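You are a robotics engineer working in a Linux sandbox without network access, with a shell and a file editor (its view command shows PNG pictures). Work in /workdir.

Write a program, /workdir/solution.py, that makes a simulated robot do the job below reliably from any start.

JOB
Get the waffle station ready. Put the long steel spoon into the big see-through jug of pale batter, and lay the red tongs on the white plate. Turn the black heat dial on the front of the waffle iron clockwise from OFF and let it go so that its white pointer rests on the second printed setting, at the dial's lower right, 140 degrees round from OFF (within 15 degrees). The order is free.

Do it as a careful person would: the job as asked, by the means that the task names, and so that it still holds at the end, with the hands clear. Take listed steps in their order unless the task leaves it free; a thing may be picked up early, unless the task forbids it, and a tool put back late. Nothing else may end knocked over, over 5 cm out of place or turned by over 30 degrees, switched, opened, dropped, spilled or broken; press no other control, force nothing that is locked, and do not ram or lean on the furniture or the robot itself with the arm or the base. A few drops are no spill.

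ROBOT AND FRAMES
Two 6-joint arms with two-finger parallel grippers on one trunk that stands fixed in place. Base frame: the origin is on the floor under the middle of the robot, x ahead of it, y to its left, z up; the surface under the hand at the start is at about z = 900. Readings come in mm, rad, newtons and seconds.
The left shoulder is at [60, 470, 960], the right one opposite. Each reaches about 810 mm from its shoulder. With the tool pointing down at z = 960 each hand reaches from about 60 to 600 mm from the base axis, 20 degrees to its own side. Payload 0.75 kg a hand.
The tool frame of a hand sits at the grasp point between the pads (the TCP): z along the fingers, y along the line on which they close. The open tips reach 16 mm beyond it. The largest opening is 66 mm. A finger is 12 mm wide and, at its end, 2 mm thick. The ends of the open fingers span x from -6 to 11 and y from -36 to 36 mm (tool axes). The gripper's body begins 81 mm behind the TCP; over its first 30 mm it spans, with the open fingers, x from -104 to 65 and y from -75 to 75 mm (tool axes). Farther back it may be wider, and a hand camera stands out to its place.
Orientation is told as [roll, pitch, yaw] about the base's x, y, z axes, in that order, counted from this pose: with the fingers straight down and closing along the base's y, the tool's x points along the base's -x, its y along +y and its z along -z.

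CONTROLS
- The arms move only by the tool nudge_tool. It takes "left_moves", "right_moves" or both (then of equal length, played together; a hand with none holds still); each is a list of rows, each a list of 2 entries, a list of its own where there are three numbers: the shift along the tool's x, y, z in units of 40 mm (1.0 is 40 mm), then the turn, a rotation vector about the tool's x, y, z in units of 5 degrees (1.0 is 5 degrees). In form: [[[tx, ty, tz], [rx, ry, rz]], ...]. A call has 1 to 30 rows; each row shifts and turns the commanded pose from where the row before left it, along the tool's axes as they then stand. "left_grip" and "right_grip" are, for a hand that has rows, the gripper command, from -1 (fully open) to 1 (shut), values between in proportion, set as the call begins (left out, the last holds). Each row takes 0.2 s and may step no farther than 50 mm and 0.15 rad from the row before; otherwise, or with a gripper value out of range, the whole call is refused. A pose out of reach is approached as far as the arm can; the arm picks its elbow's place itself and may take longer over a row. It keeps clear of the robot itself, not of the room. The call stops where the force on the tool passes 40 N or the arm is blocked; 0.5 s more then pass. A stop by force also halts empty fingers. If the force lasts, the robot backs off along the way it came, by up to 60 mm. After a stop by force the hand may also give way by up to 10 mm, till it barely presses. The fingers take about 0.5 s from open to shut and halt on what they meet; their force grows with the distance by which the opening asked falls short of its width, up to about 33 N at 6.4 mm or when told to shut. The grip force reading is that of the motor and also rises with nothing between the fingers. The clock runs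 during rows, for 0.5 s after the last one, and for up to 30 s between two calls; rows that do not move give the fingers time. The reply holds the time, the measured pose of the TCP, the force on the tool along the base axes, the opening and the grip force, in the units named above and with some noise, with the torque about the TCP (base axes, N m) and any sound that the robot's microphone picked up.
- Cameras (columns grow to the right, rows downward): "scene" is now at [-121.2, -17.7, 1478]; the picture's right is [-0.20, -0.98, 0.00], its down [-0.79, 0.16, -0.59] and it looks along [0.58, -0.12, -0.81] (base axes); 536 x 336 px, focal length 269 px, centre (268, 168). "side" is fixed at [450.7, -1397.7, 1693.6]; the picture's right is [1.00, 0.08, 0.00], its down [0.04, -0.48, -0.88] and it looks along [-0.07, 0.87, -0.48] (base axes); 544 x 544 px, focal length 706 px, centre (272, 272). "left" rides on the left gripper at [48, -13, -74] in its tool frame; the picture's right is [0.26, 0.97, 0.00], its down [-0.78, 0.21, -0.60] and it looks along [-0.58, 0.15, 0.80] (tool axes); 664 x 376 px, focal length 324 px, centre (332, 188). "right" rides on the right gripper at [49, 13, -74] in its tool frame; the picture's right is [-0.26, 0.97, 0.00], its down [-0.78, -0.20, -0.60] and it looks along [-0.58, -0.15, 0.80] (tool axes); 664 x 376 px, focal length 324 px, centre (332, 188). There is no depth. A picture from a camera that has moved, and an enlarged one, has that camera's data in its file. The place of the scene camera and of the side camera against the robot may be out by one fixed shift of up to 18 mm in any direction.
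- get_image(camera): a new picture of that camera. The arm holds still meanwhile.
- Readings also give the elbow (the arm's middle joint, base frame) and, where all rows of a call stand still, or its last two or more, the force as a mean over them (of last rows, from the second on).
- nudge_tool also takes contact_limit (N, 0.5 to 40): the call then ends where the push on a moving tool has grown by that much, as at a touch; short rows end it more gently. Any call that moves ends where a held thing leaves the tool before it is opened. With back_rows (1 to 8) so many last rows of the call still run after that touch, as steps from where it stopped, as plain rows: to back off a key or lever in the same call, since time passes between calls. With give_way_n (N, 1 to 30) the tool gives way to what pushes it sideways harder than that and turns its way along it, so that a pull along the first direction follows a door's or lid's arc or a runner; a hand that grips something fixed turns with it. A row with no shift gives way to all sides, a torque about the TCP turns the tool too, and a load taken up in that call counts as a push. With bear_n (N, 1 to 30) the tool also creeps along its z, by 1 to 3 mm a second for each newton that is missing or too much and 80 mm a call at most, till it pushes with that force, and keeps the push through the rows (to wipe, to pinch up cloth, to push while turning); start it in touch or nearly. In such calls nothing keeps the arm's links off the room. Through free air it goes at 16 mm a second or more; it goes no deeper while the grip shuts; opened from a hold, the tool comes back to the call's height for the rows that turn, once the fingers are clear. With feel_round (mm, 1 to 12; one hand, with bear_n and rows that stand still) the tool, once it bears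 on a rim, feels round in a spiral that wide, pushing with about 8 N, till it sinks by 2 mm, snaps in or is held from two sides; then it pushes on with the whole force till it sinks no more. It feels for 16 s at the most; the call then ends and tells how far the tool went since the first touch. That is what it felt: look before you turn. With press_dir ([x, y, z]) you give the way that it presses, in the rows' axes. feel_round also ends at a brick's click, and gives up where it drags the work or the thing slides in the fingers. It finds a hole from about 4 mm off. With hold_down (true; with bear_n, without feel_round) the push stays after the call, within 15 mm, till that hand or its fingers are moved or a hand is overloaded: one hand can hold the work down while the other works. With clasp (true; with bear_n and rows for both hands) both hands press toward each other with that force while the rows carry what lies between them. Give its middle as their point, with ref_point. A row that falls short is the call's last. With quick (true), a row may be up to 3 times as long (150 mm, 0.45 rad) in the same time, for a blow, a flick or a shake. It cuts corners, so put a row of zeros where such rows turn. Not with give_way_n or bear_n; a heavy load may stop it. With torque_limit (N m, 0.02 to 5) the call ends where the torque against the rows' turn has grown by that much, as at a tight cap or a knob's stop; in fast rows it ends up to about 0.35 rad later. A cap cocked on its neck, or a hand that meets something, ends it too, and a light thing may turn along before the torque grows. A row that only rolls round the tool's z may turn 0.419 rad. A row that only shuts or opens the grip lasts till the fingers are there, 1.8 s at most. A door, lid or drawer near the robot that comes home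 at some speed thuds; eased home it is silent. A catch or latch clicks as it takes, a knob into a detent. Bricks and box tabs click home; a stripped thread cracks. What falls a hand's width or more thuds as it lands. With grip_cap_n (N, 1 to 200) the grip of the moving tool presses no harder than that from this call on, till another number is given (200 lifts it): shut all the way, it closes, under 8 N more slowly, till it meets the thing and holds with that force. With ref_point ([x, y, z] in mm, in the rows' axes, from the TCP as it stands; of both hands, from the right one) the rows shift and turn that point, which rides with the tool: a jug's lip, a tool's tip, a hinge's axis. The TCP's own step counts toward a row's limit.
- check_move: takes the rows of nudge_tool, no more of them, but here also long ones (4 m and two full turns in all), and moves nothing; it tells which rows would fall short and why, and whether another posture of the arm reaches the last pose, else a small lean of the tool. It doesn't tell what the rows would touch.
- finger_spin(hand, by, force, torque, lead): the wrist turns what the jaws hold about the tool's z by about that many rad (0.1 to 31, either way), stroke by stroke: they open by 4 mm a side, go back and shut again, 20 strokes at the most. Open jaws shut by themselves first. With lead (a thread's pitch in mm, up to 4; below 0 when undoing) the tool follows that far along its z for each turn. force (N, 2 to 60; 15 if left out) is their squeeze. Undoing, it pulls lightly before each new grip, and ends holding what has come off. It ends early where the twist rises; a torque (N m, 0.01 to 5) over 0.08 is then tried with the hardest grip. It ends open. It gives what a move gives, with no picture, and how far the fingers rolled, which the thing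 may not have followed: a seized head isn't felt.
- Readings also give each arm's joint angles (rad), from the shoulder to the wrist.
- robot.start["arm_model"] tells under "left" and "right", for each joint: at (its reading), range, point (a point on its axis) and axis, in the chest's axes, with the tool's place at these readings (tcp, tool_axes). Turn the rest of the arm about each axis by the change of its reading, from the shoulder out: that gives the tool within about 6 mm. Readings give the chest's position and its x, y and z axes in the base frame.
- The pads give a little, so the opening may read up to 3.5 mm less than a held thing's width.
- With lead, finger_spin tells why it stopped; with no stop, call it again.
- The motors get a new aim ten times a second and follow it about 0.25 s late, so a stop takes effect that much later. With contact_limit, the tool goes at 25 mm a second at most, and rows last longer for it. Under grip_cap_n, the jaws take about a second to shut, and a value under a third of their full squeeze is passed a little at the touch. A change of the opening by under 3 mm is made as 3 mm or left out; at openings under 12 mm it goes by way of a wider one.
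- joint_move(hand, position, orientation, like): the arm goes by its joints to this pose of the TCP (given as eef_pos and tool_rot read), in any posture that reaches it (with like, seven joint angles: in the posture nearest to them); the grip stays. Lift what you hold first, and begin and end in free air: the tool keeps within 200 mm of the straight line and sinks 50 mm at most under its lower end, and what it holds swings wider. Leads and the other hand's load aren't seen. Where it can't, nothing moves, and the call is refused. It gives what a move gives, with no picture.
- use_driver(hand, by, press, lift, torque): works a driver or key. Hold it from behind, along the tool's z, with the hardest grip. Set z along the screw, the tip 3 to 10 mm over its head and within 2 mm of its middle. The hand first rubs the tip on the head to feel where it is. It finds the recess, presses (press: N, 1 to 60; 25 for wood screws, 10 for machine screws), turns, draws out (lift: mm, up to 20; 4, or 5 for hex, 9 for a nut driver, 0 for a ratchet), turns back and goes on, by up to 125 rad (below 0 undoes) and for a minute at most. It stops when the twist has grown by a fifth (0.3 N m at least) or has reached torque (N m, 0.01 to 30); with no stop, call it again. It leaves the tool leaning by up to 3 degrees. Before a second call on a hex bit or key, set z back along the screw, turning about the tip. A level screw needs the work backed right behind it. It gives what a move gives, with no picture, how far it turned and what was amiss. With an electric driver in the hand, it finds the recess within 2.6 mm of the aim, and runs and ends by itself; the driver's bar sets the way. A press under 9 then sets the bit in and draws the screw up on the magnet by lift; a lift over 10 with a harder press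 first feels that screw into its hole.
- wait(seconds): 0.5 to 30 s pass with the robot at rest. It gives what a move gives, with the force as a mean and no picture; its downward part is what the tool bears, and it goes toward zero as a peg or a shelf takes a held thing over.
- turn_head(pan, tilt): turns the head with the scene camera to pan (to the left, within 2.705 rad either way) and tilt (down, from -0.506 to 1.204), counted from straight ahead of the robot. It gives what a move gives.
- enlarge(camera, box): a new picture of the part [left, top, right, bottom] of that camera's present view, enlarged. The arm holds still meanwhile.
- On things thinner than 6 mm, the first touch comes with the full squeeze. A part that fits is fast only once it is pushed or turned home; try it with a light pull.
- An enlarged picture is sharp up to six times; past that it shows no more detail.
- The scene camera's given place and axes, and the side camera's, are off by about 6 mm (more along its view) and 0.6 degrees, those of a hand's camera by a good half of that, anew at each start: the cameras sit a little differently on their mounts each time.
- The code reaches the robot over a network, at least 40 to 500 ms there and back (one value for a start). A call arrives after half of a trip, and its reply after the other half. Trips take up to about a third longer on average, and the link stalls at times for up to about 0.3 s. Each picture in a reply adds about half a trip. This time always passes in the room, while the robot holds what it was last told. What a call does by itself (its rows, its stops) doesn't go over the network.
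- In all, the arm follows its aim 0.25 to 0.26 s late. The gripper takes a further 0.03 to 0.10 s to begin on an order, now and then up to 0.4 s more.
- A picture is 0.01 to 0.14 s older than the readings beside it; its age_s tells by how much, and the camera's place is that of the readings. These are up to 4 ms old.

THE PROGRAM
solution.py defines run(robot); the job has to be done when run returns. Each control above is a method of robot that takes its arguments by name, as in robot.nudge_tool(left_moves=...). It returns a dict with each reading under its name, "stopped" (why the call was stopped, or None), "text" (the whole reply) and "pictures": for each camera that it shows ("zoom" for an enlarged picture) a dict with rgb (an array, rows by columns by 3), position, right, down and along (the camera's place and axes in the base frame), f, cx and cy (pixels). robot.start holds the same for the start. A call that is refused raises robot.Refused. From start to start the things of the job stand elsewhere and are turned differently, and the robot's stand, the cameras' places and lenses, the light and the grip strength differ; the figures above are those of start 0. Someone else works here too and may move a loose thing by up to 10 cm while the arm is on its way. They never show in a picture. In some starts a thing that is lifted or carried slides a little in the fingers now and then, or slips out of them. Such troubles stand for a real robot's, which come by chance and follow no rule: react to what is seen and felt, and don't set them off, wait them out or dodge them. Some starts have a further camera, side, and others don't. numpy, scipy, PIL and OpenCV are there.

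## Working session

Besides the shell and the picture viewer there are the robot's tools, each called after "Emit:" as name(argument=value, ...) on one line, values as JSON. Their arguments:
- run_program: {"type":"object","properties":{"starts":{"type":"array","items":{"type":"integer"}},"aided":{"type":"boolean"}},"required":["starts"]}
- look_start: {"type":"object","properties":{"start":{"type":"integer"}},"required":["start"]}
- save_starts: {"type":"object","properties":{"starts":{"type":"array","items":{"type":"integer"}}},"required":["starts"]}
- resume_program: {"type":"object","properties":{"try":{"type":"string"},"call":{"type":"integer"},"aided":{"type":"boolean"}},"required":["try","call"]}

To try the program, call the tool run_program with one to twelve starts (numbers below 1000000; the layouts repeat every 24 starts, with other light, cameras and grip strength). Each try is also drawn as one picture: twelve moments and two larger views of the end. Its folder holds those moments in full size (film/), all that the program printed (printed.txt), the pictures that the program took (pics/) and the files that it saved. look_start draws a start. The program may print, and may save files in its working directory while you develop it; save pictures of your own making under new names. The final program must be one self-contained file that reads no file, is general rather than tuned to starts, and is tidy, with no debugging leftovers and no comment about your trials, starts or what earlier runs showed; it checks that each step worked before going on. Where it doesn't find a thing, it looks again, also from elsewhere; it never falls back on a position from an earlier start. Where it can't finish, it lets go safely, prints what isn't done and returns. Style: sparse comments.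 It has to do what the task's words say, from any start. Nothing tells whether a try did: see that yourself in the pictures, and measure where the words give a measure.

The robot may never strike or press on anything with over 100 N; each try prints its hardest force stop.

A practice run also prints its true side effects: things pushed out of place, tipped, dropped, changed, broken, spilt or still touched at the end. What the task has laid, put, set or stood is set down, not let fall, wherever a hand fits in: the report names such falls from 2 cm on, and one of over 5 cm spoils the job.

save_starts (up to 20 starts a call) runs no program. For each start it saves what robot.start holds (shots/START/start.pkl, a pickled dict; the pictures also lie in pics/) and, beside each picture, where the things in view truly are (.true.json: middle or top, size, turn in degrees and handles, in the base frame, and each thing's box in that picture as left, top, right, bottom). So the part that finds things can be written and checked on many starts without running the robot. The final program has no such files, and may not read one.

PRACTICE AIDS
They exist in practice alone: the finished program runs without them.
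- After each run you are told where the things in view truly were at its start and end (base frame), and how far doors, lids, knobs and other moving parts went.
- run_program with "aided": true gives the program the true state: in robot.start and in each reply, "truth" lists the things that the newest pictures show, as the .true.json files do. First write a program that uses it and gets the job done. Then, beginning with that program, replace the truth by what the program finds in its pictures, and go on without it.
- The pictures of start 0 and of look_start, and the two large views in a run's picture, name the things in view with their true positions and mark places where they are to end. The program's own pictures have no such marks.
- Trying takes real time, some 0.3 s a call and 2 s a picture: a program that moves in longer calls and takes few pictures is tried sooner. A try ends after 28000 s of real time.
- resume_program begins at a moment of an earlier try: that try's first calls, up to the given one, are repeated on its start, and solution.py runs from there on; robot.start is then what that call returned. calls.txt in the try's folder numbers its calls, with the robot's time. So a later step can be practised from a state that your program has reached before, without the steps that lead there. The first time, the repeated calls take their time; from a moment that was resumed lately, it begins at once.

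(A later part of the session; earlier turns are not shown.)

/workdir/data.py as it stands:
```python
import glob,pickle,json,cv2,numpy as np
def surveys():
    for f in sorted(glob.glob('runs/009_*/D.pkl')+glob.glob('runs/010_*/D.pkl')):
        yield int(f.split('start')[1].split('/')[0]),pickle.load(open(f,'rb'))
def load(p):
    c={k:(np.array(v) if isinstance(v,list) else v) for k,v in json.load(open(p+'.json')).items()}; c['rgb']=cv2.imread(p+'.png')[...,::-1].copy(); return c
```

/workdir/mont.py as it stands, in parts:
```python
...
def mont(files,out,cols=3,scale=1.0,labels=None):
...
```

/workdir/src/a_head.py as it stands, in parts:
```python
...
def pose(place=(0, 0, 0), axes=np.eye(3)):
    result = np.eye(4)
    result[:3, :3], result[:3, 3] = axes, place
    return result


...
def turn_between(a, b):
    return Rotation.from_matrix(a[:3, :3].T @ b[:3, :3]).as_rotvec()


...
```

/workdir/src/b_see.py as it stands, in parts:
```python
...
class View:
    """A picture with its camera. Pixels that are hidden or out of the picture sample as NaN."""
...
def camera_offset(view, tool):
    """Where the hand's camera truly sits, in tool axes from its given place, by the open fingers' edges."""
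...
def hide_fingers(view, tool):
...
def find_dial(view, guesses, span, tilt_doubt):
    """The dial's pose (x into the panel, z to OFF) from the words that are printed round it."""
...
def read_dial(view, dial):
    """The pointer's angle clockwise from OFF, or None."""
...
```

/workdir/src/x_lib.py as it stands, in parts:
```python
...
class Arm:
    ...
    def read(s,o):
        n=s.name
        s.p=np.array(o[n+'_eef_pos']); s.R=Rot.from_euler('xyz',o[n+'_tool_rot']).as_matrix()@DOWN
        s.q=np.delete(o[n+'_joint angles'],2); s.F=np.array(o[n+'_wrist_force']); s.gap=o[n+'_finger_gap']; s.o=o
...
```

```bash
cd /workdir && cat src/b_see.py && cat src/dbg.py && cat t10.py
```

```text
# ---------------------------------------------------------------- seeing

class View:
    """A picture with its camera. Pixels that are hidden or out of the picture sample as NaN."""

    def __init__(self, picture):
        self.rgb = np.asarray(picture["rgb"], np.float32)
        self.origin = np.array(picture["position"], float)
        self.axes = np.array([picture["right"], picture["down"], picture["along"]], float)
        self.f = picture["f"]
        self.centre = np.array([picture["cx"], picture["cy"]]) - 0.5
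        self.hidden = np.zeros(self.rgb.shape[:2], bool)

    def pixels(self, points):
        local = (points - self.origin) @ self.axes.T
        return self.centre + self.f * local[..., :2] / np.maximum(local[..., 2:], 1.0)

    def scale(self, point):
        return self.f / np.linalg.norm(point - self.origin)

    def level(self, point, z):
        """The point at height z that is seen in the same direction."""
        ray = point - self.origin
        return self.origin + ray * (z - self.origin[2]) / ray[2]

    def channel(self, weights, blur=0.8):
        logs = np.log(cv2.GaussianBlur(self.rgb, (0, 0), max(blur, 0.5)) + 6)
        return np.where(self.hidden, np.nan, logs @ np.float32(weights)).astype(np.float32)

    def sample(self, image, points):
        return lookup(image, self.pixels(points))

    def across(self, image, curve, reach):
        """Samples on the left and on the right of a curve, as one walks along it in the picture."""
        pixels = self.pixels(curve)
        ahead = np.gradient(pixels, axis=-2)
        left = ahead[..., ::-1] * [reach, -reach] / (np.linalg.norm(ahead, axis=-1, keepdims=True) + 1e-9)
        return lookup(image, pixels + left), lookup(image, pixels - left)


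def lookup(image, pixels):
    flat = np.clip(pixels, -9, 9999).astype(np.float32).reshape(-1, pixels.shape[-2], 2)
    values = cv2.remap(image, flat, None, cv2.INTER_LINEAR, borderValue=np.nan)
    return values.reshape(pixels.shape[:-1])


def votes(contrast, unit):
    return np.nan_to_num(np.tanh(contrast / unit)).mean(-1)


def camera_offset(view, tool):
    """Where the hand's camera truly sits, in tool axes from its given place, by the open fingers' edges."""
    image = view.channel([0.5, 0.5, 0])
    edges = [(at(tool, np.linspace(a, b, 14)[1:-1] * [1, side, 1]), side)
             for side in (-1, 1) for a, b in zip(FINGER_OUTLINE, FINGER_OUTLINE[1:])]

    def score(offsets, reach):
        total = 0
        for edge, side in edges:
            left, right = view.across(image, edge - (offsets @ tool[:3, :3].T)[:, None], reach)
            total += votes(side * (right - left), 0.6)
        return total / len(edges)

    offset, _ = best_of(lambda p: score(p, 4), grid(*[np.arange(-12, 12.1, 1.2)] * 3))
    offset, _ = climb(lambda p: score(p, 2), offset, [0.6] * 3, 2)
    offset, _ = climb(lambda p: score(p, 0.7), offset, [0.3] * 3)
    return offset, score(offset[None], 3)[0]


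def hide_fingers(view, tool):
    back, front, heel, lower = FINGER_OUTLINE
    outline = np.array([front + 2.4 * (back - front), front, heel, heel + 2.4 * (lower - heel)])
    mask = np.zeros(view.hidden.shape, np.uint8)
    for side in (-1, 1):
        cv2.fillPoly(mask, [view.pixels(at(tool, outline * [1, side, 1])).astype(np.int32)], 1)
    view.hidden = cv2.dilate(mask, np.ones((11, 11), np.uint8)) > 0


def floor_plan(low, high, z, cell=2.0):
    xs, ys = (np.arange(a, b, cell) for a, b in zip(low[:2], high[:2]))
    return grid(xs, ys, [z]).reshape(len(xs), len(ys), 3)


def sweep(plan, evidence, parts, allowed, yaws):
    """Likely (x, y, yaw) of a shape on a floor plan; each part is a pair of inner and outer points."""
    cell = plan[1, 0, 0] - plan[0, 0, 0]
    half = int(max(np.abs(outer[:, :2]).max() for _, outer in parts) * 1.1 / cell) + 2
    evidence = cv2.GaussianBlur(np.nan_to_num(evidence), (0, 0), 0.8)
    found = []
    for yaw in yaws:
        total = allowed.astype(np.float32)
        for part in parts:
            kernel = np.zeros((2 * half + 1,) * 2, np.float32)
            for points, sign in zip(part, (1, -1)):
                index = np.rint(at(lying(0, 0, yaw), points)[:, :2] / cell).astype(int) + half
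                np.add.at(kernel, tuple(index.T), sign / len(points))
            total *= np.maximum(cv2.filter2D(evidence, -1, kernel, borderType=cv2.BORDER_CONSTANT), 0) + 0.05
        peak = np.unravel_index(np.argmax(total), total.shape)
        found.append((total[peak], *plan[peak][:2], yaw))
    return np.array(sorted(found, reverse=True))[:5, 1:]


def spoon_edge(margin, first=-94, last=94):
    """Points round the spoon's outline, that much outside it."""
    along, width, height = SPOON_PROFILE.T
    length = np.r_[0, np.cumsum(np.hypot(np.diff(along), np.diff(width)))]
    stations = np.r_[0.5:9:1.0, 10:length[-1]:4.0]
    side = np.stack([np.interp(stations, length, v) for v in (along, width, height)], -1)
    normal = np.cross(Z, np.gradient(side, axis=0))
    keep = (side[:, 0] >= first) & (side[:, 0] <= last)
    side = (side + margin * normal / np.linalg.norm(normal, axis=1, keepdims=True))[keep]
    return np.vstack([side, side * [1, -1, 1]])


def fit_spoon(view, guess, span=4.0):
    """The pose near the guess, how well it fits and which share of the outline is in view."""
    middle = np.r_[guess[:2], COUNTER]
    image = view.channel([0.25, 0.15, 0.6], 0.5 * view.scale(middle))

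    def contrast(params, margin):
        outer, inner = (view.sample(image, placed(params, spoon_edge(m), COUNTER)) for m in (margin, -margin))
        step = outer - inner
        return np.maximum(step, -0.5 * step)

    steps = np.arange(-span, span + 0.1, 2.0)
    around = guess + grid(steps, steps, np.arange(-6, 6.1, 1.5) * DEG)
    params, _ = best_of(lambda p: votes(contrast(p, 2.5), 0.5), around)
    params, _ = climb(lambda p: votes(contrast(p, 1.5), 0.6), params, [1, 1, 0.7 * DEG])
    final = contrast(params[None], 2.5)[0]
    seen = np.isfinite(final).mean()
    return lying(*params), votes(final, 0.3) / max(seen, 0.1), seen


def find_spoon(view, low, high):
    plan = floor_plan(np.array(low) - 110, np.array(high) + 110, COUNTER + 9)
    tone = view.sample(view.channel([0.25, 0.15, 0.6], 0.8 * view.scale(plan.mean((0, 1)))), plan)
    if np.isfinite(tone).sum() < 2000:
        return None
    filled = np.uint8(np.nan_to_num(tone, nan=np.nanmedian(tone)) * 45)
    darker = cv2.medianBlur(filled, 41) / np.float32(45) - tone
    evidence = np.clip(np.maximum(darker, -0.7 * darker) / 0.4, 0, 1) * (1 - view.sample(redness(view), plan))
    parts = [(spoon_edge(-3, -84, 28), spoon_edge(6, -84, 28)), (spoon_edge(-4, 36), spoon_edge(6, 36))]
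    allowed = ((plan[..., :2] >= low[:2]) & (plan[..., :2] <= high[:2])).all(-1)
    fits = [fit_spoon(view, guess) for guess in sweep(plan, evidence, parts, allowed, np.r_[0:360:4] * DEG)]
    frame, quality, seen = max(fits, key=lambda fit: fit[1] * fit[2])
    return (frame, quality * seen) if quality > SPOON_MIN and seen > 0.7 else None


def redness(view, blur=0.8):
    excess = view.channel([1, -1.4, 0.4], 0.7)
    red = np.clip((excess - 0.35) / 0.25, 0, 1)
    spread = cv2.GaussianBlur(np.nan_to_num(red), (0, 0), max(blur, 0.5))
    return np.where(view.hidden, np.nan, spread).astype(np.float32)


def tongs_arms(along, outward=0.0, height=15.0):
    along = np.asarray(along, float)
    side = np.stack([along, 3.5 + (along - TONGS_HINGE) * 0.118 + outward, along * 0 + height], -1)
    return np.vstack([side, side * [1, -1, 1]])


def fit_tongs(view, guess, z=COUNTER, span=4.0):
    """The pose near the guess, how well it fits and which share of the red parts is in view."""
    scale = view.scale(np.r_[guess[:2], z])
    soft, sharp = redness(view, 3 * scale), redness(view, 1.2 * scale)
    ends = np.r_[TONGS_SLEEVE, TONGS_BLADE]
    inward = np.array([1, -1, 1, -1])
    red = tongs_arms(np.r_[np.linspace(*TONGS_SLEEVE, 14), np.linspace(*TONGS_BLADE, 6), ends + 3 * inward])
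    bare = tongs_arms(np.r_[(ends - 5 * inward)[1:], (ends - 10 * inward)[1:]])

    def spread(params, points):
        grown = points * np.stack([params[:, 3] * 0 + 1, params[:, 3], params[:, 3] * 0 + 1], -1)[:, None]
        flat = (grown[..., 0] + 1j * grown[..., 1]) * np.exp(1j * params[:, 2:3])
        return np.stack([flat.real + params[:, :1], flat.imag + params[:, 1:2], grown[..., 2] + z], -1)

    def score(params):
        hits, misses = (view.sample(soft, spread(params, points)) for points in (red, bare))
        return np.nan_to_num(hits, nan=0.4).sum(-1) - np.nan_to_num(misses, nan=0.1).sum(-1)

    steps = np.arange(-span, span + 0.1, 2.0)
    params, _ = best_of(score, np.r_[guess, 1] + grid(steps, steps, np.arange(-6, 6.1, 1.5) * DEG, [0]))
    params, _ = climb(score, params, [1.5, 1.5, 0.7 * DEG, 0.03])
    final = view.sample(sharp, spread(params[None], red))[0]
    seen = np.isfinite(final).mean()
    DBG['spread'] = params[3]
    return lying(*params[:3], z), np.mean(final > 0.4) / max(seen, 0.1), seen


def find_tongs(view, low, high, z=COUNTER):
    plan = floor_plan(np.array(low) - 150, np.array(high) + 150, z + 15)
    sleeve, blade = np.linspace(*TONGS_SLEEVE, 30), np.linspace(*TONGS_BLADE, 12)
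    parts = [(tongs_arms(sleeve), tongs_arms(sleeve, 18)),
             (tongs_arms(blade), np.vstack([tongs_arms(blade, 22), tongs_arms(blade, -28)]))]
    allowed = ((plan[..., :2] >= low[:2]) & (plan[..., :2] <= high[:2])).all(-1)
    evidence = view.sample(redness(view, 2 * view.scale(plan.mean((0, 1)))), plan)
    fits = [fit_tongs(view, guess, z) for guess in sweep(plan, evidence, parts, allowed, np.r_[0:360:4] * DEG)]
    frame, quality, seen = max(fits, key=lambda fit: fit[1] * fit[2])
    return (frame, quality * seen) if quality > TONGS_MIN and seen > 0.6 else None


def find_plate(view, low, high):
    image = view.channel([-0.3, 0, 1.3])
    angles = np.linspace(0, 2 * np.pi, 60, endpoint=False)

    def score(centres, margin, unit):
        inner, outer = (view.sample(image, circle(centres, PLATE_RADIUS + m, PLATE_HEIGHT, angles))
                        for m in (-margin, margin))
        return votes(inner - outer, unit)

    centre, _ = best_of(lambda c: score(c, 7, 0.4), floor_plan(low, high, COUNTER, 6).reshape(-1, 3))
    ray = (centre - view.origin) / np.linalg.norm(centre - view.origin)
    basis = np.array([X, Y, ray])
    move, _ = climb(lambda p: score(centre + p @ basis, 2, 1.0), np.zeros(3), [2, 2, 10], 4)
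    centre = centre + move @ basis
    quality = score(centre[None], 4, 0.3)[0]
    rim = view.level(centre + PLATE_HEIGHT * Z, COUNTER + PLATE_HEIGHT)
    DBG['range'] = move[2]
    return (lying(*rim[:2]), quality) if quality > PLATE_MIN else None


def jug_cues(view, images, feet, reach):
    """How clearly the rim, the walls, the batter's edges and the foot show for a jug at each place."""
    blue, bright, yellow = images
    toward = np.arctan2(view.origin[1] - feet[:, 1], view.origin[0] - feet[:, 0])[:, None]
    near = toward + np.linspace(-70, 70, 14) * DEG
    filled = JUG_FOOT + (JUG_MOUTH - JUG_FOOT) * BATTER / JUG_HEIGHT - 1.5

    def inner_excess(image, curve, unit):
        inner, outer = view.across(image, curve, reach)
        return votes(inner - outer, unit)

    rim = circle(feet, JUG_MOUTH, JUG_HEIGHT, toward + np.linspace(0, 350, 36) * DEG)
    inner, outer = view.across(blue, rim, 1.3 * reach)
    cues = [votes(view.sample(blue, rim) - 0.5 * (inner + outer) - 0.25 * np.abs(inner - outer), 0.05),
            inner_excess(bright, circle(feet, filled, BATTER, near + np.pi), 0.08),
            inner_excess(-yellow, circle(feet, filled, BATTER, near), 0.05),
            inner_excess(bright, circle(feet, JUG_FOOT - 1, 4, near), 0.1)]
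    share = np.linspace(0.45, 0.95, 10)
    for side in (-1, 1):
        wall = circle(feet, JUG_FOOT + (JUG_MOUTH - JUG_FOOT) * share, JUG_HEIGHT * share, toward + side * 87 * DEG)
        cues.append(inner_excess(side * blue, wall, 0.08))
    return np.stack(cues, -1)


def find_jug(view, low, high):
    plan = floor_plan(low, high, COUNTER, 3).reshape(-1, 3)
    scale = view.scale(plan.mean(0))
    images = [view.channel(w, 0.9 * scale) for w in ([0, 0.3, 0.7], [0.5, 0.5, 0], [0.5, 0.5, -1])]
    weights = np.array([2, 1, 1, 1, 0.5, 0.5]) / 6

    def score(feet, reach):
        return jug_cues(view, images, feet, reach * scale) @ weights

    foot, _ = best_of(lambda feet: score(feet, 3), plan)
    basis = np.array([X, Y, (foot - view.origin) / np.linalg.norm(foot - view.origin)])
    move, quality = climb(lambda p: score(foot + p @ basis, 2.2), np.zeros(3), [1.5, 1.5, 10], 4)
    DBG['range'] = move[2]; DBG['cues'] = jug_cues(view, images, (foot + move @ basis)[None], 2.2 * scale)[0]; DBG['foot'] = foot + move @ basis
    mouth = view.level(foot + move @ basis + JUG_HEIGHT * Z, COUNTER + JUG_HEIGHT)
    return (lying(*mouth[:2]), quality) if quality > JUG_MIN else None


def lettering(text, width, height, cell):
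    canvas = np.zeros((120, 90 * len(text)), np.uint8)
    cv2.putText(canvas, text, (10, 100), cv2.FONT_HERSHEY_SIMPLEX, 3, 255, 12)
    left, top, w, h = cv2.boundingRect(canvas)
    size = (round(width / cell), round(height / cell))
    return cv2.resize(canvas[top:top + h, left:left + w], size, interpolation=cv2.INTER_AREA) / np.float32(255)


def panel_patch(view, image, dial, right, up, size, cell):
    """The picture laid flat on the iron's front, round a point given from the dial's axis."""
    rows, cols = ((np.arange(n) - (n - 1) / 2) * cell for n in size)
    local = grid([0], up - rows, -right - cols)[:, [0, 2, 1]].reshape(*size, 3)
    patch = view.sample(image, at(dial, local))
    known = np.isfinite(patch)
    patch = np.where(known, patch, np.median(patch[known]) if known.any() else 0).astype(np.float32)
    stroke = np.ones((int(4 / cell) | 1,) * 2, np.uint8)
    return np.minimum(cv2.morphologyEx(patch, cv2.MORPH_TOPHAT, stroke), 1.2) * known


def match(patch, template, blur):
    """How far right and up of the patch's middle the template fits best, in cells, and how well."""
    patch, template = (cv2.GaussianBlur(np.float32(a), (0, 0), blur) for a in (patch, template))
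    patch[::2, ::2] += 0.05  # keeps blank areas from matching
    result = cv2.matchTemplate(patch, template, cv2.TM_CCOEFF_NORMED)
    _, quality, _, (col, row) = cv2.minMaxLoc(result)
    return col - (result.shape[1] - 1) / 2, (result.shape[0] - 1) / 2 - row, quality


def find_dial(view, guesses, span, tilt_doubt):
    """The dial's pose (x into the panel, z to OFF) from the words that are printed round it."""
    image = view.channel([0.4, 0.6, 0], 0.25 * view.scale(guesses[0][:3, 3]))
    layout = np.zeros((81, 171), np.float32)
    for text, right, up, width, height in PANEL_WORDS[:6]:
        word = lettering(text, width, height, 1.0)
        row, col = round(40.5 - up - len(word) / 2), round(30.5 + right - word.shape[1] / 2)
        layout[row:row + len(word), col:col + word.shape[1]] = word
    layout[11:20, 96:164], layout[30:34, 96:164] = 0.35, 0.3  # the maker's name and the line under it
    rough = []
    for guess in guesses:
        patch = panel_patch(view, image, guess, 55, 0, (81 + 2 * span[1], 171 + 2 * span[0]), 1.0)
        right, up, quality = match(patch, layout, 1.8)
        rough.append((quality, guess @ pose([0, -right, up])))
    dial = max(rough, key=lambda entry: entry[0])[1]
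    start = pose(dial[:3, 3], guesses[0][:3, :3])
    cell = 0.25
    for slack in (7, 3, 1.5):
        model, pixels = [], []
        for text, right, up, width, height in PANEL_WORDS:
            word = np.pad(lettering(text, width, height, cell), 8)
            size = tuple(n + 2 * int(slack / cell) for n in word.shape)
            dx, dy, quality = match(panel_patch(view, image, dial, right, up, size, cell), word, 2.5)
            spot = np.array([0, -right - dx * cell, up + dy * cell])
            corners = at(dial, spot + grid([0], [-width / 2, width / 2], [-height / 2, height / 2]))
            if quality > 0.62 and np.isfinite(view.sample(image, corners)).all():
                model.append([0, -right, up])
                pixels.append(view.pixels(at(dial, spot)))
        if len(model) < 3:
            return None
        noise = 0.3 * view.scale(dial[:3, 3])

        def misfit(v):
            seen = view.pixels(at(start @ pose(v[:3], turn(v[3:])), model))
            return np.r_[(seen - pixels).ravel() / noise, v[3:] / tilt_doubt]

        fit = least_squares(misfit, np.zeros(6), loss="soft_l1", x_scale=[1, 1, 1, DEG, DEG, DEG])
        dial = start @ pose(fit.x[:3], turn(fit.x[3:]))
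    agreeing = np.sum(np.linalg.norm(fit.fun[:-3].reshape(-1, 2), axis=1) < 3)
    DBG['words'] = (model, fit.fun[:-3].reshape(-1, 2) * 0.3)
    return (dial, agreeing) if agreeing >= 4 else None


def read_dial(view, dial):
    """The pointer's angle clockwise from OFF, or None."""
    image = view.channel([0.3, 0.4, 0.3], 0.4 * view.scale(dial[:3, 3]))
    radii = np.linspace(1, 15, 10)

    def line(params, along, aside):
        spot = (along + 1j * aside) * np.exp(1j * params[:, :1]) + params[:, 1:2] + 1j * params[:, 2:3]
        return view.sample(image, at(dial, np.stack([spot.real * 0 - FIN_FRONT, -spot.imag, spot.real], -1)))

    def score(params):
        middle = line(params, radii, 0)
        ridge = middle - np.maximum(line(params, radii, 2.6), line(params, radii, -2.6))
        return votes(ridge, 1.5) + 0.3 * votes(middle - line(params, -4 - 0.7 * radii, 0), 1.5)

    offsets = np.arange(-3, 3.1, 0.75)
    params, _ = best_of(score, grid(np.arange(-30, 240, 3) * DEG, offsets, offsets))
    params, quality = climb(score, params, [1.5 * DEG, 0.3, 0.3])
    DBG['pointer'] = (params[1:], quality)
    return params[0] if quality > 0.35 else None


DBG={}
SPOON_MIN=TONGS_MIN=PLATE_MIN=JUG_MIN=0
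import time,sys
for f in ['a_head','dbg','b_see']: exec(open(f'src/{f}.py').read())
from data import *
np.set_printoptions(precision=2,suppress=True,linewidth=200)
what=sys.argv[1]
if what=='fing':
  for i in range(0,40,3):
    d=pickle.load(open(f'shots/{i}/start.pkl','rb')); s=''
    for h in ('left','right'):
        t=pose(d[h+'_eef_pos'],Rotation.from_euler('xyz',d[h+'_tool_rot']).as_matrix()@DOWN); t0=time.time()
        o,q=camera_offset(View(d['pictures'][h]),t); s+=f' {o} {q:.2f}'
    print(i,s,round(time.time()-t0,1))
  sys.exit()
for i,D in surveys():
    T=D['truth']; t0=time.time(); s=f'{i}'
    if what=='dial':
        p=np.array(T['waffle heat dial']['pivot'])
        r=find_dial(View(D['tiles'][1]),[pose([x,0,964]) for x in range(460,680,25)],(250,40),0.6*DEG)
        s+=f' tile {None if r is None else (r[0][:3,3]-p,int(r[1]))}'
        for k in ('panel','dial'):
            v=View(D[k]); r=find_dial(v,[pose(p+[10,10,0])],(50,50),0.6*DEG)
            s+=f' {k} {None if r is None else (v.level(r[0][:3,3],964)[:2]-p[:2],int(r[1]),round(float(read_dial(v,r[0])/DEG),1),DBG["pointer"][0],round(float(DBG["pointer"][1]),2))}'
        print(s.replace('array',''),round(time.time()-t0,1)); continue
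    name,fn={'spoon':('spoon',find_spoon),'tongs':('tongs',find_tongs),'plate':('side plate',find_plate),'jug':('batter jug',find_jug)}[what]
    t=T[name]; F=lying(*t['centre'][:2],t['yaw']*DEG)
    if what=='jug': F=F@pose([-16,0,0])
    if what in('jug','plate'): F=pose(F[:3,3])
    def show(r):
        if r is None: return ' | -'
        e=np.linalg.inv(F)@r[0]
        return f' | {r[1]:.2f}'+(f' ({e[0,3]:.0f} {e[1,3]:.0f} {yaw_of(e)/DEG:.0f})' if np.linalg.norm(e[:3,3])<50 else ' X')
    for c,y in zip(D['tiles'],(380,0,-380)): s+=show(fn(View(c),[200,y-220],[700,y+220]))
    s+=show(fn(View(D[name]),F[:2,3]-50,F[:2,3]+50))
    print(s,{k:np.round(v,2).tolist() for k,v in DBG.items() if k!='foot'},round(time.time()-t0,1))
```

```bash
cd /workdir && cat src/x_lib.py && cat data.py mont.py && ls runs | tail -50
```

```text
import numpy as np, cv2, pickle
from scipy.spatial.transform import Rotation as Rot
rad=np.radians
DOWN=np.diag([-1.,1.,-1.])
def rx(a): return Rot.from_rotvec([a,0,0]).as_matrix()
def ry(a): return Rot.from_rotvec([0,a,0]).as_matrix()
def rz(a): return Rot.from_rotvec([0,0,a]).as_matrix()
def rexp(v): return Rot.from_rotvec(v).as_matrix()
def rlog(R): return Rot.from_matrix(R).as_rotvec()
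def proj(c,p):
    d=np.array(p,float)-c['position']; z=d@c['along']
    return np.stack([c['cx']+c['f']*(d@c['right'])/z, c['cy']+c['f']*(d@c['down'])/z],-1)
np.set_printoptions(precision=2,suppress=True,linewidth=200)
class Arm:
    def __init__(s,robot,name):
        s.robot=robot;s.name=name;s.sg=1 if name=='right' else -1
        s.S=np.array([60,-470*s.sg,960.])
        s.read(robot.start); s.cp=s.p.copy(); s.cR=s.R.copy()
    def read(s,o):
        n=s.name
        s.p=np.array(o[n+'_eef_pos']); s.R=Rot.from_euler('xyz',o[n+'_tool_rot']).as_matrix()@DOWN
        s.q=np.delete(o[n+'_joint angles'],2); s.F=np.array(o[n+'_wrist_force']); s.gap=o[n+'_finger_gap']; s.o=o
    def fk(s,q):
        B=rz(s.sg*q[0]); R=B@ry(q[1]+q[2])
        w=s.S+B@ry(q[1]+0.196)[:,2]*305.9+R[:,2]*300
        R=R@rz(s.sg*q[3])@ry(q[4])@rz(s.sg*q[5])
        return w+R[:,2]*199.7,R
    def ik(s,p,R):
        w=p-R[:,2]*199.7-s.S; a=np.arctan2(w[1],w[0]); r=np.hypot(w[0],w[1]); d=np.linalg.norm(w)
        e=np.arccos(np.clip((d*d-305.9**2-300**2)/(2*305.9*300),-1,1))
        u=np.arctan2(r,w[2])-np.arctan2(300*np.sin(e),305.9+300*np.cos(e))
        M=(rz(a)@ry(u+e)).T@R
        return np.array([s.sg*a,u-0.196,e+0.196,s.sg*np.arctan2(M[1,2],M[0,2]),np.arccos(np.clip(M[2,2],-1,1)),s.sg*np.arctan2(M[2,1],-M[2,0])])
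    def path(s,poses,grip=None,log=True,**kw):
        for i in range(0,len(poses),30):
            rows=[]
            for p,R in poses[i:i+30]:
                rows.append([(s.cR.T@(p-s.cp)/40).tolist(),(np.degrees(rlog(s.cR.T@R))/5).tolist()]); s.cp,s.cR=p,R
            a={s.name+'_moves':rows}
            if grip is not None: a[s.name+'_grip']=grip
            o=s.robot.nudge_tool(**a,**kw); s.read(o)
            if log: print(s.name,'t',o['time'],'cmd',s.cp,'err',s.p-s.cp,np.degrees(rlog(s.R@s.cR.T)),'dq',np.degrees(s.q-s.ik(s.cp,s.cR)),'q',s.q,'F',s.F,'gap',s.gap,o['stopped'],[l for l in o['text'].split('\n') if not l.startswith(('left','right','chest','head','time'))])
            if o['stopped']: break
        return o
    def go(s,p,R=None,step=30,turn=0.12,hold=0,**kw):
        p=np.array(p,float); R=s.cR if R is None else R
        v=rlog(s.cR.T@R); n=int(max(1,np.ceil(np.linalg.norm(p-s.cp)/step),np.ceil(np.linalg.norm(v)/turn)))
        return s.path([(s.cp+(p-s.cp)*k/n,s.cR@rexp(v*k/n)) for k in range(1,n+1)]+[(p,R)]*hold,**kw)
    def swing(s,p,R,**kw):
        p=np.array(p,float)
        q0=s.ik(s.cp,s.cR); q1=s.ik(p,R)
        for n in range(1,200):
            P=[(s.cp+(p-s.cp)*k/n,s.fk(q0+(q1-q0)*k/n)[1]) for k in range(n+1)]
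            if all(np.linalg.norm(a[0]-b[0])<35 and np.linalg.norm(rlog(a[1].T@b[1]))<0.14 for a,b in zip(P,P[1:])): break
        return s.path(P[1:],**kw)
def zoom(robot,cam,p,r,c=None):
    c=c or robot.start['pictures'][cam]
    u,v=proj(c,p); k=r*c['f']/((np.array(p)-c['position'])@c['along'])
    return robot.enlarge(camera=cam,box=[max(0,int(u-k)),max(0,int(v-k)),min(c['rgb'].shape[1],int(u+k)),min(c['rgb'].shape[0],int(v+k))])['pictures']['zoom']
def truth(o): return {t['name']:t for t in o['truth']}
def jm(a,p,R,q=None):
    p=np.array(p,float)
    q=a.ik(p,R) if q is None else q
    o=a.robot.joint_move(hand=a.name,position=p.tolist(),orientation=Rot.from_matrix(R@DOWN).as_euler('xyz').tolist(),like=np.insert(q,2,0).tolist())
    a.read(o); a.cp,a.cR=p,R; s=a
    print('JM t',o['time'],'err',s.p-s.cp,np.degrees(rlog(s.R@s.cR.T)),'q',s.q,q,'F',s.F,o['stopped'],[l for l in o['text'].split('\n') if not l.startswith(('left','right','chest','head','time'))])
    return o
def short(a,tag=''):
    o=a.o; t=truth(o) if 'truth' in o else {}
    print(tag,'t',o['time'],'p',a.p,'err',a.p-a.cp,np.degrees(rlog(a.R@a.cR.T)).round(1),'F',a.F,'T',o[a.name+'_ft_torque'],'gap',a.gap,o[a.name+'_gripper_force'],str(o['stopped'])[:60],t.get('waffle heat dial',{}).get('now'),[l for l in o['text'].split('\n') if not l.startswith(('left_','right_','chest','head','time','left joints','right joints','stopped'))])
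import glob,pickle,json,cv2,numpy as np
def surveys():
    for f in sorted(glob.glob('runs/009_*/D.pkl')+glob.glob('runs/010_*/D.pkl')):
        yield int(f.split('start')[1].split('/')[0]),pickle.load(open(f,'rb'))
def load(p):
    c={k:(np.array(v) if isinstance(v,list) else v) for k,v in json.load(open(p+'.json')).items()}; c['rgb']=cv2.imread(p+'.png')[...,::-1].copy(); return c
import sys,numpy as np
from PIL import Image,ImageDraw
def mont(files,out,cols=3,scale=1.0,labels=None):
    ims=[(Image.open(f).convert('RGB') if isinstance(f,str) else Image.fromarray(f)) for f in files]
    w=max(i.width for i in ims);h=max(i.height for i in ims)
    w=int(w*scale);h=int(h*scale)
    rows=(len(ims)+cols-1)//cols
    M=Image.new('RGB',(w*cols,h*rows))
    for k,i in enumerate(ims):
        i=i.resize((int(i.width*scale),int(i.height*scale)),Image.LANCZOS)
        ImageDraw.Draw(i).text((3,3),str(labels[k]) if labels else (files[k][-28:] if isinstance(files[k],str) else str(k)),fill=(0,255,255))
        M.paste(i,((k%cols)*w,(k//cols)*h))
    M.save(out)
if __name__=='__main__':
    mont(sys.argv[4:],sys.argv[1],int(sys.argv[2]),float(sys.argv[3]))
003_start0
004_start0
005_start1
005_start21
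005_start5
006_start1
007_start1
008_start1
009_start24
009_start25
009_start26
009_start27
009_start28
009_start29
009_start30
009_start31
009_start32
009_start33
009_start34
009_start35
010_start36
010_start37
010_start38
010_start39
010_start40
010_start41
010_start42
010_start43
010_start44
010_start45
010_start46
010_start47
```

```bash
cd /workdir && (python3 t10.py tongs > /tmp/tongs.txt 2>&1 & python3 t10.py plate > /tmp/plate.txt 2>&1; wait); cat /tmp/tongs.txt /tmp/plate.txt; python3 t10.py dial
```

```text
24 | 0.56 X | 0.96 (11 -27 0) | 0.62 (9 -28 1) | 0.96 (10 -27 0) {'spread': 0.92} 4.4
25 | 0.17 X | 0.92 (-11 -11 1) | 0.42 (6 -10 0) | 1.00 (-10 -11 0) {'spread': 0.89} 4.5
26 | 0.10 X | 0.92 (-1 -22 -1) | - | 0.94 (-1 -22 -1) {'spread': 0.89} 4.4
27 | - | 0.98 (-0 -25 -0) | 0.10 X | 0.96 (0 -25 -0) {'spread': 0.97} 4.4
28 | 0.27 X | 0.94 (-11 -21 -0) | 0.23 X | 0.96 (-11 -21 -0) {'spread': 0.94} 4.0
29 | - | 0.96 (-1 -13 -1) | 0.27 X | 0.96 (-1 -13 -1) {'spread': 1.08} 4.3
30 | 0.27 X | 0.90 (-7 -24 0) | 0.08 X | 0.90 (-7 -24 0) {'spread': 1.08} 4.1
31 | 0.71 (-15 -25 -1) | 0.94 (1 -25 1) | - | 0.94 (1 -25 1) {'spread': 0.89} 4.4
32 | 0.17 X | 0.79 (-0 -30 0) | 0.73 (-1 -30 0) | 0.98 (-2 -30 0) {'spread': 0.89} 4.3
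33 | 0.27 X | 0.96 (5 -25 1) | - | 0.98 (5 -25 1) {'spread': 0.89} 4.2
34 | - | 0.92 (-10 -4 1) | - | 0.92 (-9 -4 1) {'spread': 1.04} 4.2
35 | 0.48 (-2 -9 -2) | 0.94 (-8 -10 -1) | - | 0.96 (-9 -10 -1) {'spread': 0.89} 4.1
36 | 0.17 X | 0.94 (17 -13 1) | - | 0.94 (18 -13 1) {'spread': 0.94} 4.6
37 | - | 0.92 (-3 -11 -0) | 0.04 X | 0.94 (-3 -11 -0) {'spread': 1.08} 4.4
38 | 0.27 X | 0.96 (-1 -7 -1) | 0.38 (-12 -7 -167) | 0.98 (-2 -7 -1) {'spread': 0.99} 4.2
39 | 0.33 X | 0.94 (-7 1 0) | - | 0.94 (-6 1 0) {'spread': 0.89} 4.2
40 | 0.27 X | 0.94 (-10 -22 -0) | 0.02 X | 0.94 (-9 -23 0) {'spread': 0.89} 4.1
41 | 0.56 X | 0.94 (1 -24 -0) | - | 0.94 (2 -24 -0) {'spread': 1.08} 4.2
42 | - | 0.96 (9 -20 1) | 0.25 X | 0.96 (9 -20 1) {'spread': 0.89} 4.2
43 | - | 0.94 (-20 -9 -0) | 0.27 X | 0.94 (-20 -9 -0) {'spread': 0.89} 4.2
44 | 0.17 X | 0.94 (9 -9 -0) | 0.33 (-9 -46 179) | 0.96 (8 -9 -0) {'spread': 1.09} 4.3
45 | - | 0.85 (1 -14 0) | 0.10 X | 0.92 (-1 -14 0) {'spread': 0.89} 4.3
46 | - | 0.96 (-12 -8 0) | 0.27 X | 0.98 (-12 -8 0) {'spread': 1.1} 4.2
47 | - | 0.94 (-7 -11 0) | - | 0.94 (-6 -11 0) {'spread': 1.1} 4.1
24 | 0.17 X | 0.30 X | 0.99 (-3 -15 0) | 0.99 (-3 -15 0) {'range': -10.0} 0.2
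25 | 0.23 X | 0.28 X | 0.99 (10 4 0) | 0.99 (10 4 0) {'range': -11.25} 0.2
26 | 0.18 X | 0.30 X | 1.00 (-10 5 0) | 1.00 (-10 5 0) {'range': 12.5} 0.2
27 | 0.21 X | 0.33 X | 0.99 (-10 -2 0) | 0.99 (-10 -2 0) {'range': -2.5} 0.2
28 | 0.14 X | 0.32 X | 0.99 (-16 7 0) | 0.99 (-17 7 0) {'range': 1.25} 0.2
29 | 0.21 X | 0.34 X | 0.99 (-6 -2 0) | 0.99 (-6 -3 0) {'range': -13.75} 0.2
30 | 0.22 X | 0.22 X | 0.99 (-10 -9 0) | 0.99 (-11 -9 0) {'range': -17.5} 0.2
31 | 0.31 X | 1.00 (3 -10 0) | 0.17 X | 1.00 (3 -11 0) {'range': -7.5} 0.2
32 | 0.21 X | 0.33 X | 0.99 (-12 8 0) | 0.99 (-12 8 0) {'range': -11.25} 0.2
33 | 0.16 X | 0.28 X | 0.99 (13 8 0) | 0.91 (12 7 0) {'range': -8.75} 0.2
34 | 0.19 X | 0.32 X | 0.99 (7 -16 0) | 0.99 (6 -16 0) {'range': -20.0} 0.2
35 | 0.29 X | 0.71 (-12 -8 0) | 0.78 (-12 -8 0) | 1.00 (-12 -8 0) {'range': -2.5} 0.2
36 | 0.26 X | 0.29 X | 0.99 (13 6 0) | 0.99 (13 5 0) {'range': -22.5} 0.2
37 | 0.17 X | 0.27 X | 0.99 (-4 1 0) | 0.99 (-4 1 0) {'range': -10.0} 0.2
38 | 0.15 X | 0.26 X | 0.99 (-8 -4 0) | 0.99 (-8 -5 0) {'range': 5.0} 0.2
39 | 0.17 X | 0.34 X | 1.00 (-13 7 0) | 1.00 (-13 6 0) {'range': -5.0} 0.1
40 | 0.22 X | 0.35 X | 1.00 (7 7 0) | 1.00 (7 6 0) {'range': -11.25} 0.2
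41 | 0.18 X | 0.35 X | 1.00 (-7 9 0) | 1.00 (-7 8 0) {'range': -3.75} 0.2
42 | 0.18 X | 0.34 X | 0.99 (-2 -13 0) | 0.99 (-2 -13 0) {'range': -16.25} 0.2
43 | 0.23 X | 0.25 X | 0.99 (1 27 0) | 0.99 (1 27 0) {'range': 12.5} 0.2
44 | 0.21 X | 0.31 X | 0.99 (5 5 0) | 0.99 (5 5 0) {'range': -17.5} 0.2
45 | 0.23 X | 0.30 X | 1.00 (-1 2 0) | 1.00 (-1 1 0) {'range': -3.75} 0.2
46 | 0.21 X | 0.18 X | 0.99 (14 -0 0) | 0.99 (15 1 0) {'range': -37.5} 0.2
47 | 0.20 X | 0.38 X | 1.00 (6 0 0) | 0.88 (6 0 0) {'range': 0.0} 0.2
24 tile (([ -4.06, -12.57,  -6.19]), 10) panel (([-11.45, -12.38]), 11, -0.4, ([0.97, 0.15]), 1.14) dial (([-11.6 , -12.37]), 7, -1.1, ([0.97, 0.22]), 1.11) 0.5
25 tile (([ 9.84,  7.61, -0.68]), 11) panel (([9.22, 7.51]), 11, -0.8, ([0.82, 0.6 ]), 1.15) dial (([8.95, 7.52]), 8, -0.4, ([0.97, 0.38]), 1.13) 0.4
26 tile None panel (([-9.55, -3.54]), 11, -0.4, ([1.2 , 0.53]), 1.14) dial (([-9.57, -3.59]), 7, 0.0, ([0.9 , 0.45]), 1.12) 0.3
27 tile (([-0.88, -5.15, -6.9 ]), 5) panel (([-9.52, -5.13]), 11, 0.4, ([1.27, 0.45]), 1.15) dial (([-9.54, -5.23]), 7, -0.8, ([0.67, 0.38]), 1.13) 0.4
28 tile (([-10.6 ,   3.31,  -2.88]), 10) panel (([-14.2,   3.3]), 11, 0.4, ([1.43, 0.15]), 1.13) dial (([-14.26,   3.17]), 8, -0.8, ([0.75, 0.15]), 1.11) 0.4
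29 tile (([-0.93,  0.92,  4.62]), 7) panel (([4.96, 1.5 ]), 11, -1.5, ([0.6 , 0.53]), 1.12) dial (([4.93, 1.41]), 8, 0.0, ([1.12, 0.3 ]), 1.11) 0.4
30 tile (([-11.29,  -5.37,   3.93]), 7) panel (([-6.48, -5.22]), 10, 1.5, ([1.2, 0. ]), 1.14) dial (([-6.58, -5.3 ]), 7, -0.4, ([0.75, 0.  ]), 1.11) 0.4
31 tile (([ 2.51, -6.69, -1.88]), 8) panel (([ 0.15, -6.89]), 11, 1.5, ([1.2, 0. ]), 1.12) dial (([ 0.25, -7.01]), 7, -0.4, ([0.97, 0.  ]), 1.07) 0.3
32 tile (([-10.46,  10.87,  -0.07]), 8) panel (([-10.95,  10.88]), 11, -0.4, ([0.9, 0. ]), 1.14) dial (([-10.88,  10.81]), 8, -0.4, ([1.05, 0.22]), 1.11) 0.4
33 tile (([11.98, 11.2 , -2.96]), 7) panel (([ 8.65, 10.91]), 11, 0.0, ([1.05, 0.45]), 1.14) dial (([ 8.53, 10.91]), 8, 0.0, ([0.97, 0.67]), 1.12) 0.4
34 tile (([-0.14, -9.15,  5.59]), 8) panel (([ 6.55, -8.87]), 10, 1.5, ([1.05, 0.22]), 1.16) dial (([ 6.84, -8.95]), 7, 0.4, ([0.75, 0.3 ]), 1.13) 0.4
35 tile (([-6.16, -9.74, -1.76]), 8) panel (([ -8.36, -10.19]), 11, -0.4, ([1.2 , 0.53]), 1.14) dial (([ -8.39, -10.22]), 7, 0.0, ([0.9 , 0.45]), 1.12) 0.4
36 tile (([ 4.84, 13.61,  7.92]), 8) panel (([14.67, 13.45]), 11, -0.8, ([0.83, 0.3 ]), 1.15) dial (([14.64, 13.5 ]), 8, -0.4, ([0.68, 0.22]), 1.13) 0.4
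37 tile (([-3.27,  2.99, -2.23]), 6) panel (([-5.88,  3.02]), 10, 1.5, ([0.98, 0.15]), 1.13) dial (([-6.12,  2.94]), 8, 1.5, ([1.2 , 0.08]), 1.12) 0.4
38 tile (([-3.03, -5.51, -0.96]), 10) panel (([-4.3 , -5.58]), 11, 0.0, ([0.98, 0.3 ]), 1.16) dial (([-4.07, -5.63]), 8, -1.1, ([1.2, 0.3]), 1.11) 0.5
39 tile (([-13.51,   9.42,  -2.96]), 8) panel (([-17.15,   8.99]), 11, 1.5, ([1.05, 0.3 ]), 1.15) dial (([-17.07,   9.06]), 8, 0.4, ([1.12, 0.37]), 1.13) 0.4
40 tile (([ 6.07,  8.81, -1.19]), 8) panel (([4.7, 8.7]), 11, -0.8, ([1.2, 0.3]), 1.15) dial (([4.65, 8.67]), 8, -0.4, ([0.97, 0.45]), 1.12) 0.3
41 tile (([-2.31,  8.46, -4.97]), 9) panel (([-8.52,  8.99]), 10, -3.0, ([1.05, 0.6 ]), 1.14) dial (([-8.34,  8.98]), 8, 0.0, ([1.05, 0.  ]), 1.12) 0.4
42 tile (([-7.75, -7.78,  4.64]), 9) panel (([-1.75, -7.75]), 11, 0.8, ([0.9 , 0.22]), 1.15) dial (([-1.8 , -7.81]), 7, -0.8, ([1.05, 0.3 ]), 1.12) 0.4
43 tile (([13.7 , 18.35, -9.6 ]), 9) panel (([ 1.97, 19.06]), 11, 0.4, ([ 0.98, -0.07]), 1.14) dial (([ 1.91, 18.99]), 8, 0.0, ([0.75, 0.  ]), 1.13) 0.4
44 tile (([ 1.36, 10.04,  3.41]), 11) panel (([ 5.68, 10.18]), 11, 0.8, ([0.9 , 0.23]), 1.15) dial (([ 5.7 , 10.14]), 8, 0.0, ([0.68, 0.3 ]), 1.13) 0.4
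45 tile None panel (([-5.51,  1.71]), 11, 1.5, ([1.35, 0.07]), 1.14) dial (([-5.55,  1.59]), 8, 0.0, ([0.75, 0.22]), 1.11) 0.4
46 tile (([-2.48, 15.78, 19.04]), 10) panel (([21.81, 17.42]), 11, 0.4, ([1.12, 0.3 ]), 1.14) dial (([21.89, 17.31]), 8, -0.4, ([0.68, 0.3 ]), 1.11) 0.4
47 tile (([ 8.11,  0.86, -1.38]), 9) panel (([6. , 0.8]), 11, -1.1, ([1.27, 0.38]), 1.15) dial (([6.26, 0.83]), 8, 0.4, ([1.12, 0.15]), 1.13) 0.3
```

View /workdir/start0/pics/000_scene.png

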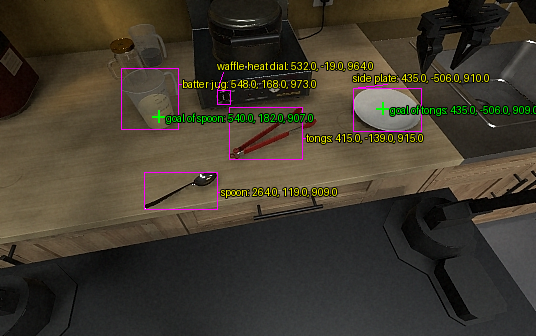

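View /workdir/start0/pics/000_side.png

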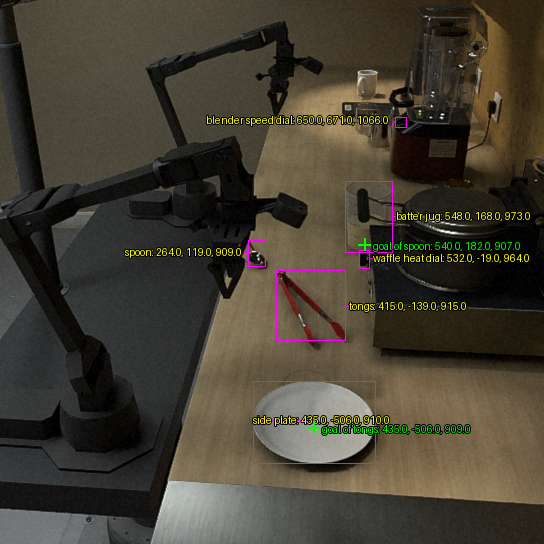

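```bash
cd /workdir && cat > t11.py <<'E'
import time,sys
for f in ['a_head','dbg','b_see']: exec(open(f'src/{f}.py').read())
from data import *
from mont import mont
np.set_printoptions(precision=2,suppress=True,linewidth=200)
ims=[]
for s in (1,5,21):
    D=pickle.load(open(f'runs/005_start{s}/D.pkl','rb'))
    T=D['truth']; p=np.array(T['waffle heat dial']['pivot'])
    for i in (13,14,15,16,30,31,32,33):
        arm,tag,c,tp,tR,q,cp,cR=D['hand'][i]
        v=View(c); tool=pose(tp,tR); o,_=camera_offset(v,tool); v.origin=v.origin+tR@o; hide_fingers(v,tool)
        r=find_dial(v,[pose(p+[x,0,0]) for x in (0,-10,10,-20,20)],(50,50),4*DEG)
        if r is None: print(s,i,arm,tp-p,None); continue
        print(s,i,arm,tp-p,'err',r[0][:3,3]-p,turn_between(np.eye(4),r[0])/DEG,r[1],read_dial(v,r[0]),DBG['pointer'])
    if s==5: ims=[D['hand'][i][2]['rgb'] for i in (6,8,12,13,15,16)]
mont(ims,'v/a.png',3,0.8)
for i,D in surveys():
    T=D['truth']; p=np.array(T['waffle heat dial']['pivot'])
    print(i%24,p[:2],*[f"{k[:6]}:{np.round(np.array(T[k]['centre'][:2])).astype(int).tolist()},{T[k].get('yaw',0):.0f}" for k in ('spoon','batter jug','tongs','side plate')])
print({k:(np.array(t['centre'])-p*[1,1,0],t.get('size')) for k,t in T.items() if 'centre' in t})
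E
python3 t11.py
```

```text
Traceback (most recent call last):
  File "/workdir/t11.py", line 9, in <module>
    T=D['truth']; p=np.array(T['waffle heat dial']['pivot'])
                             ~^^^^^^^^^^^^^^^^^^^^
TypeError: list indices must be integers or slices, not str
```

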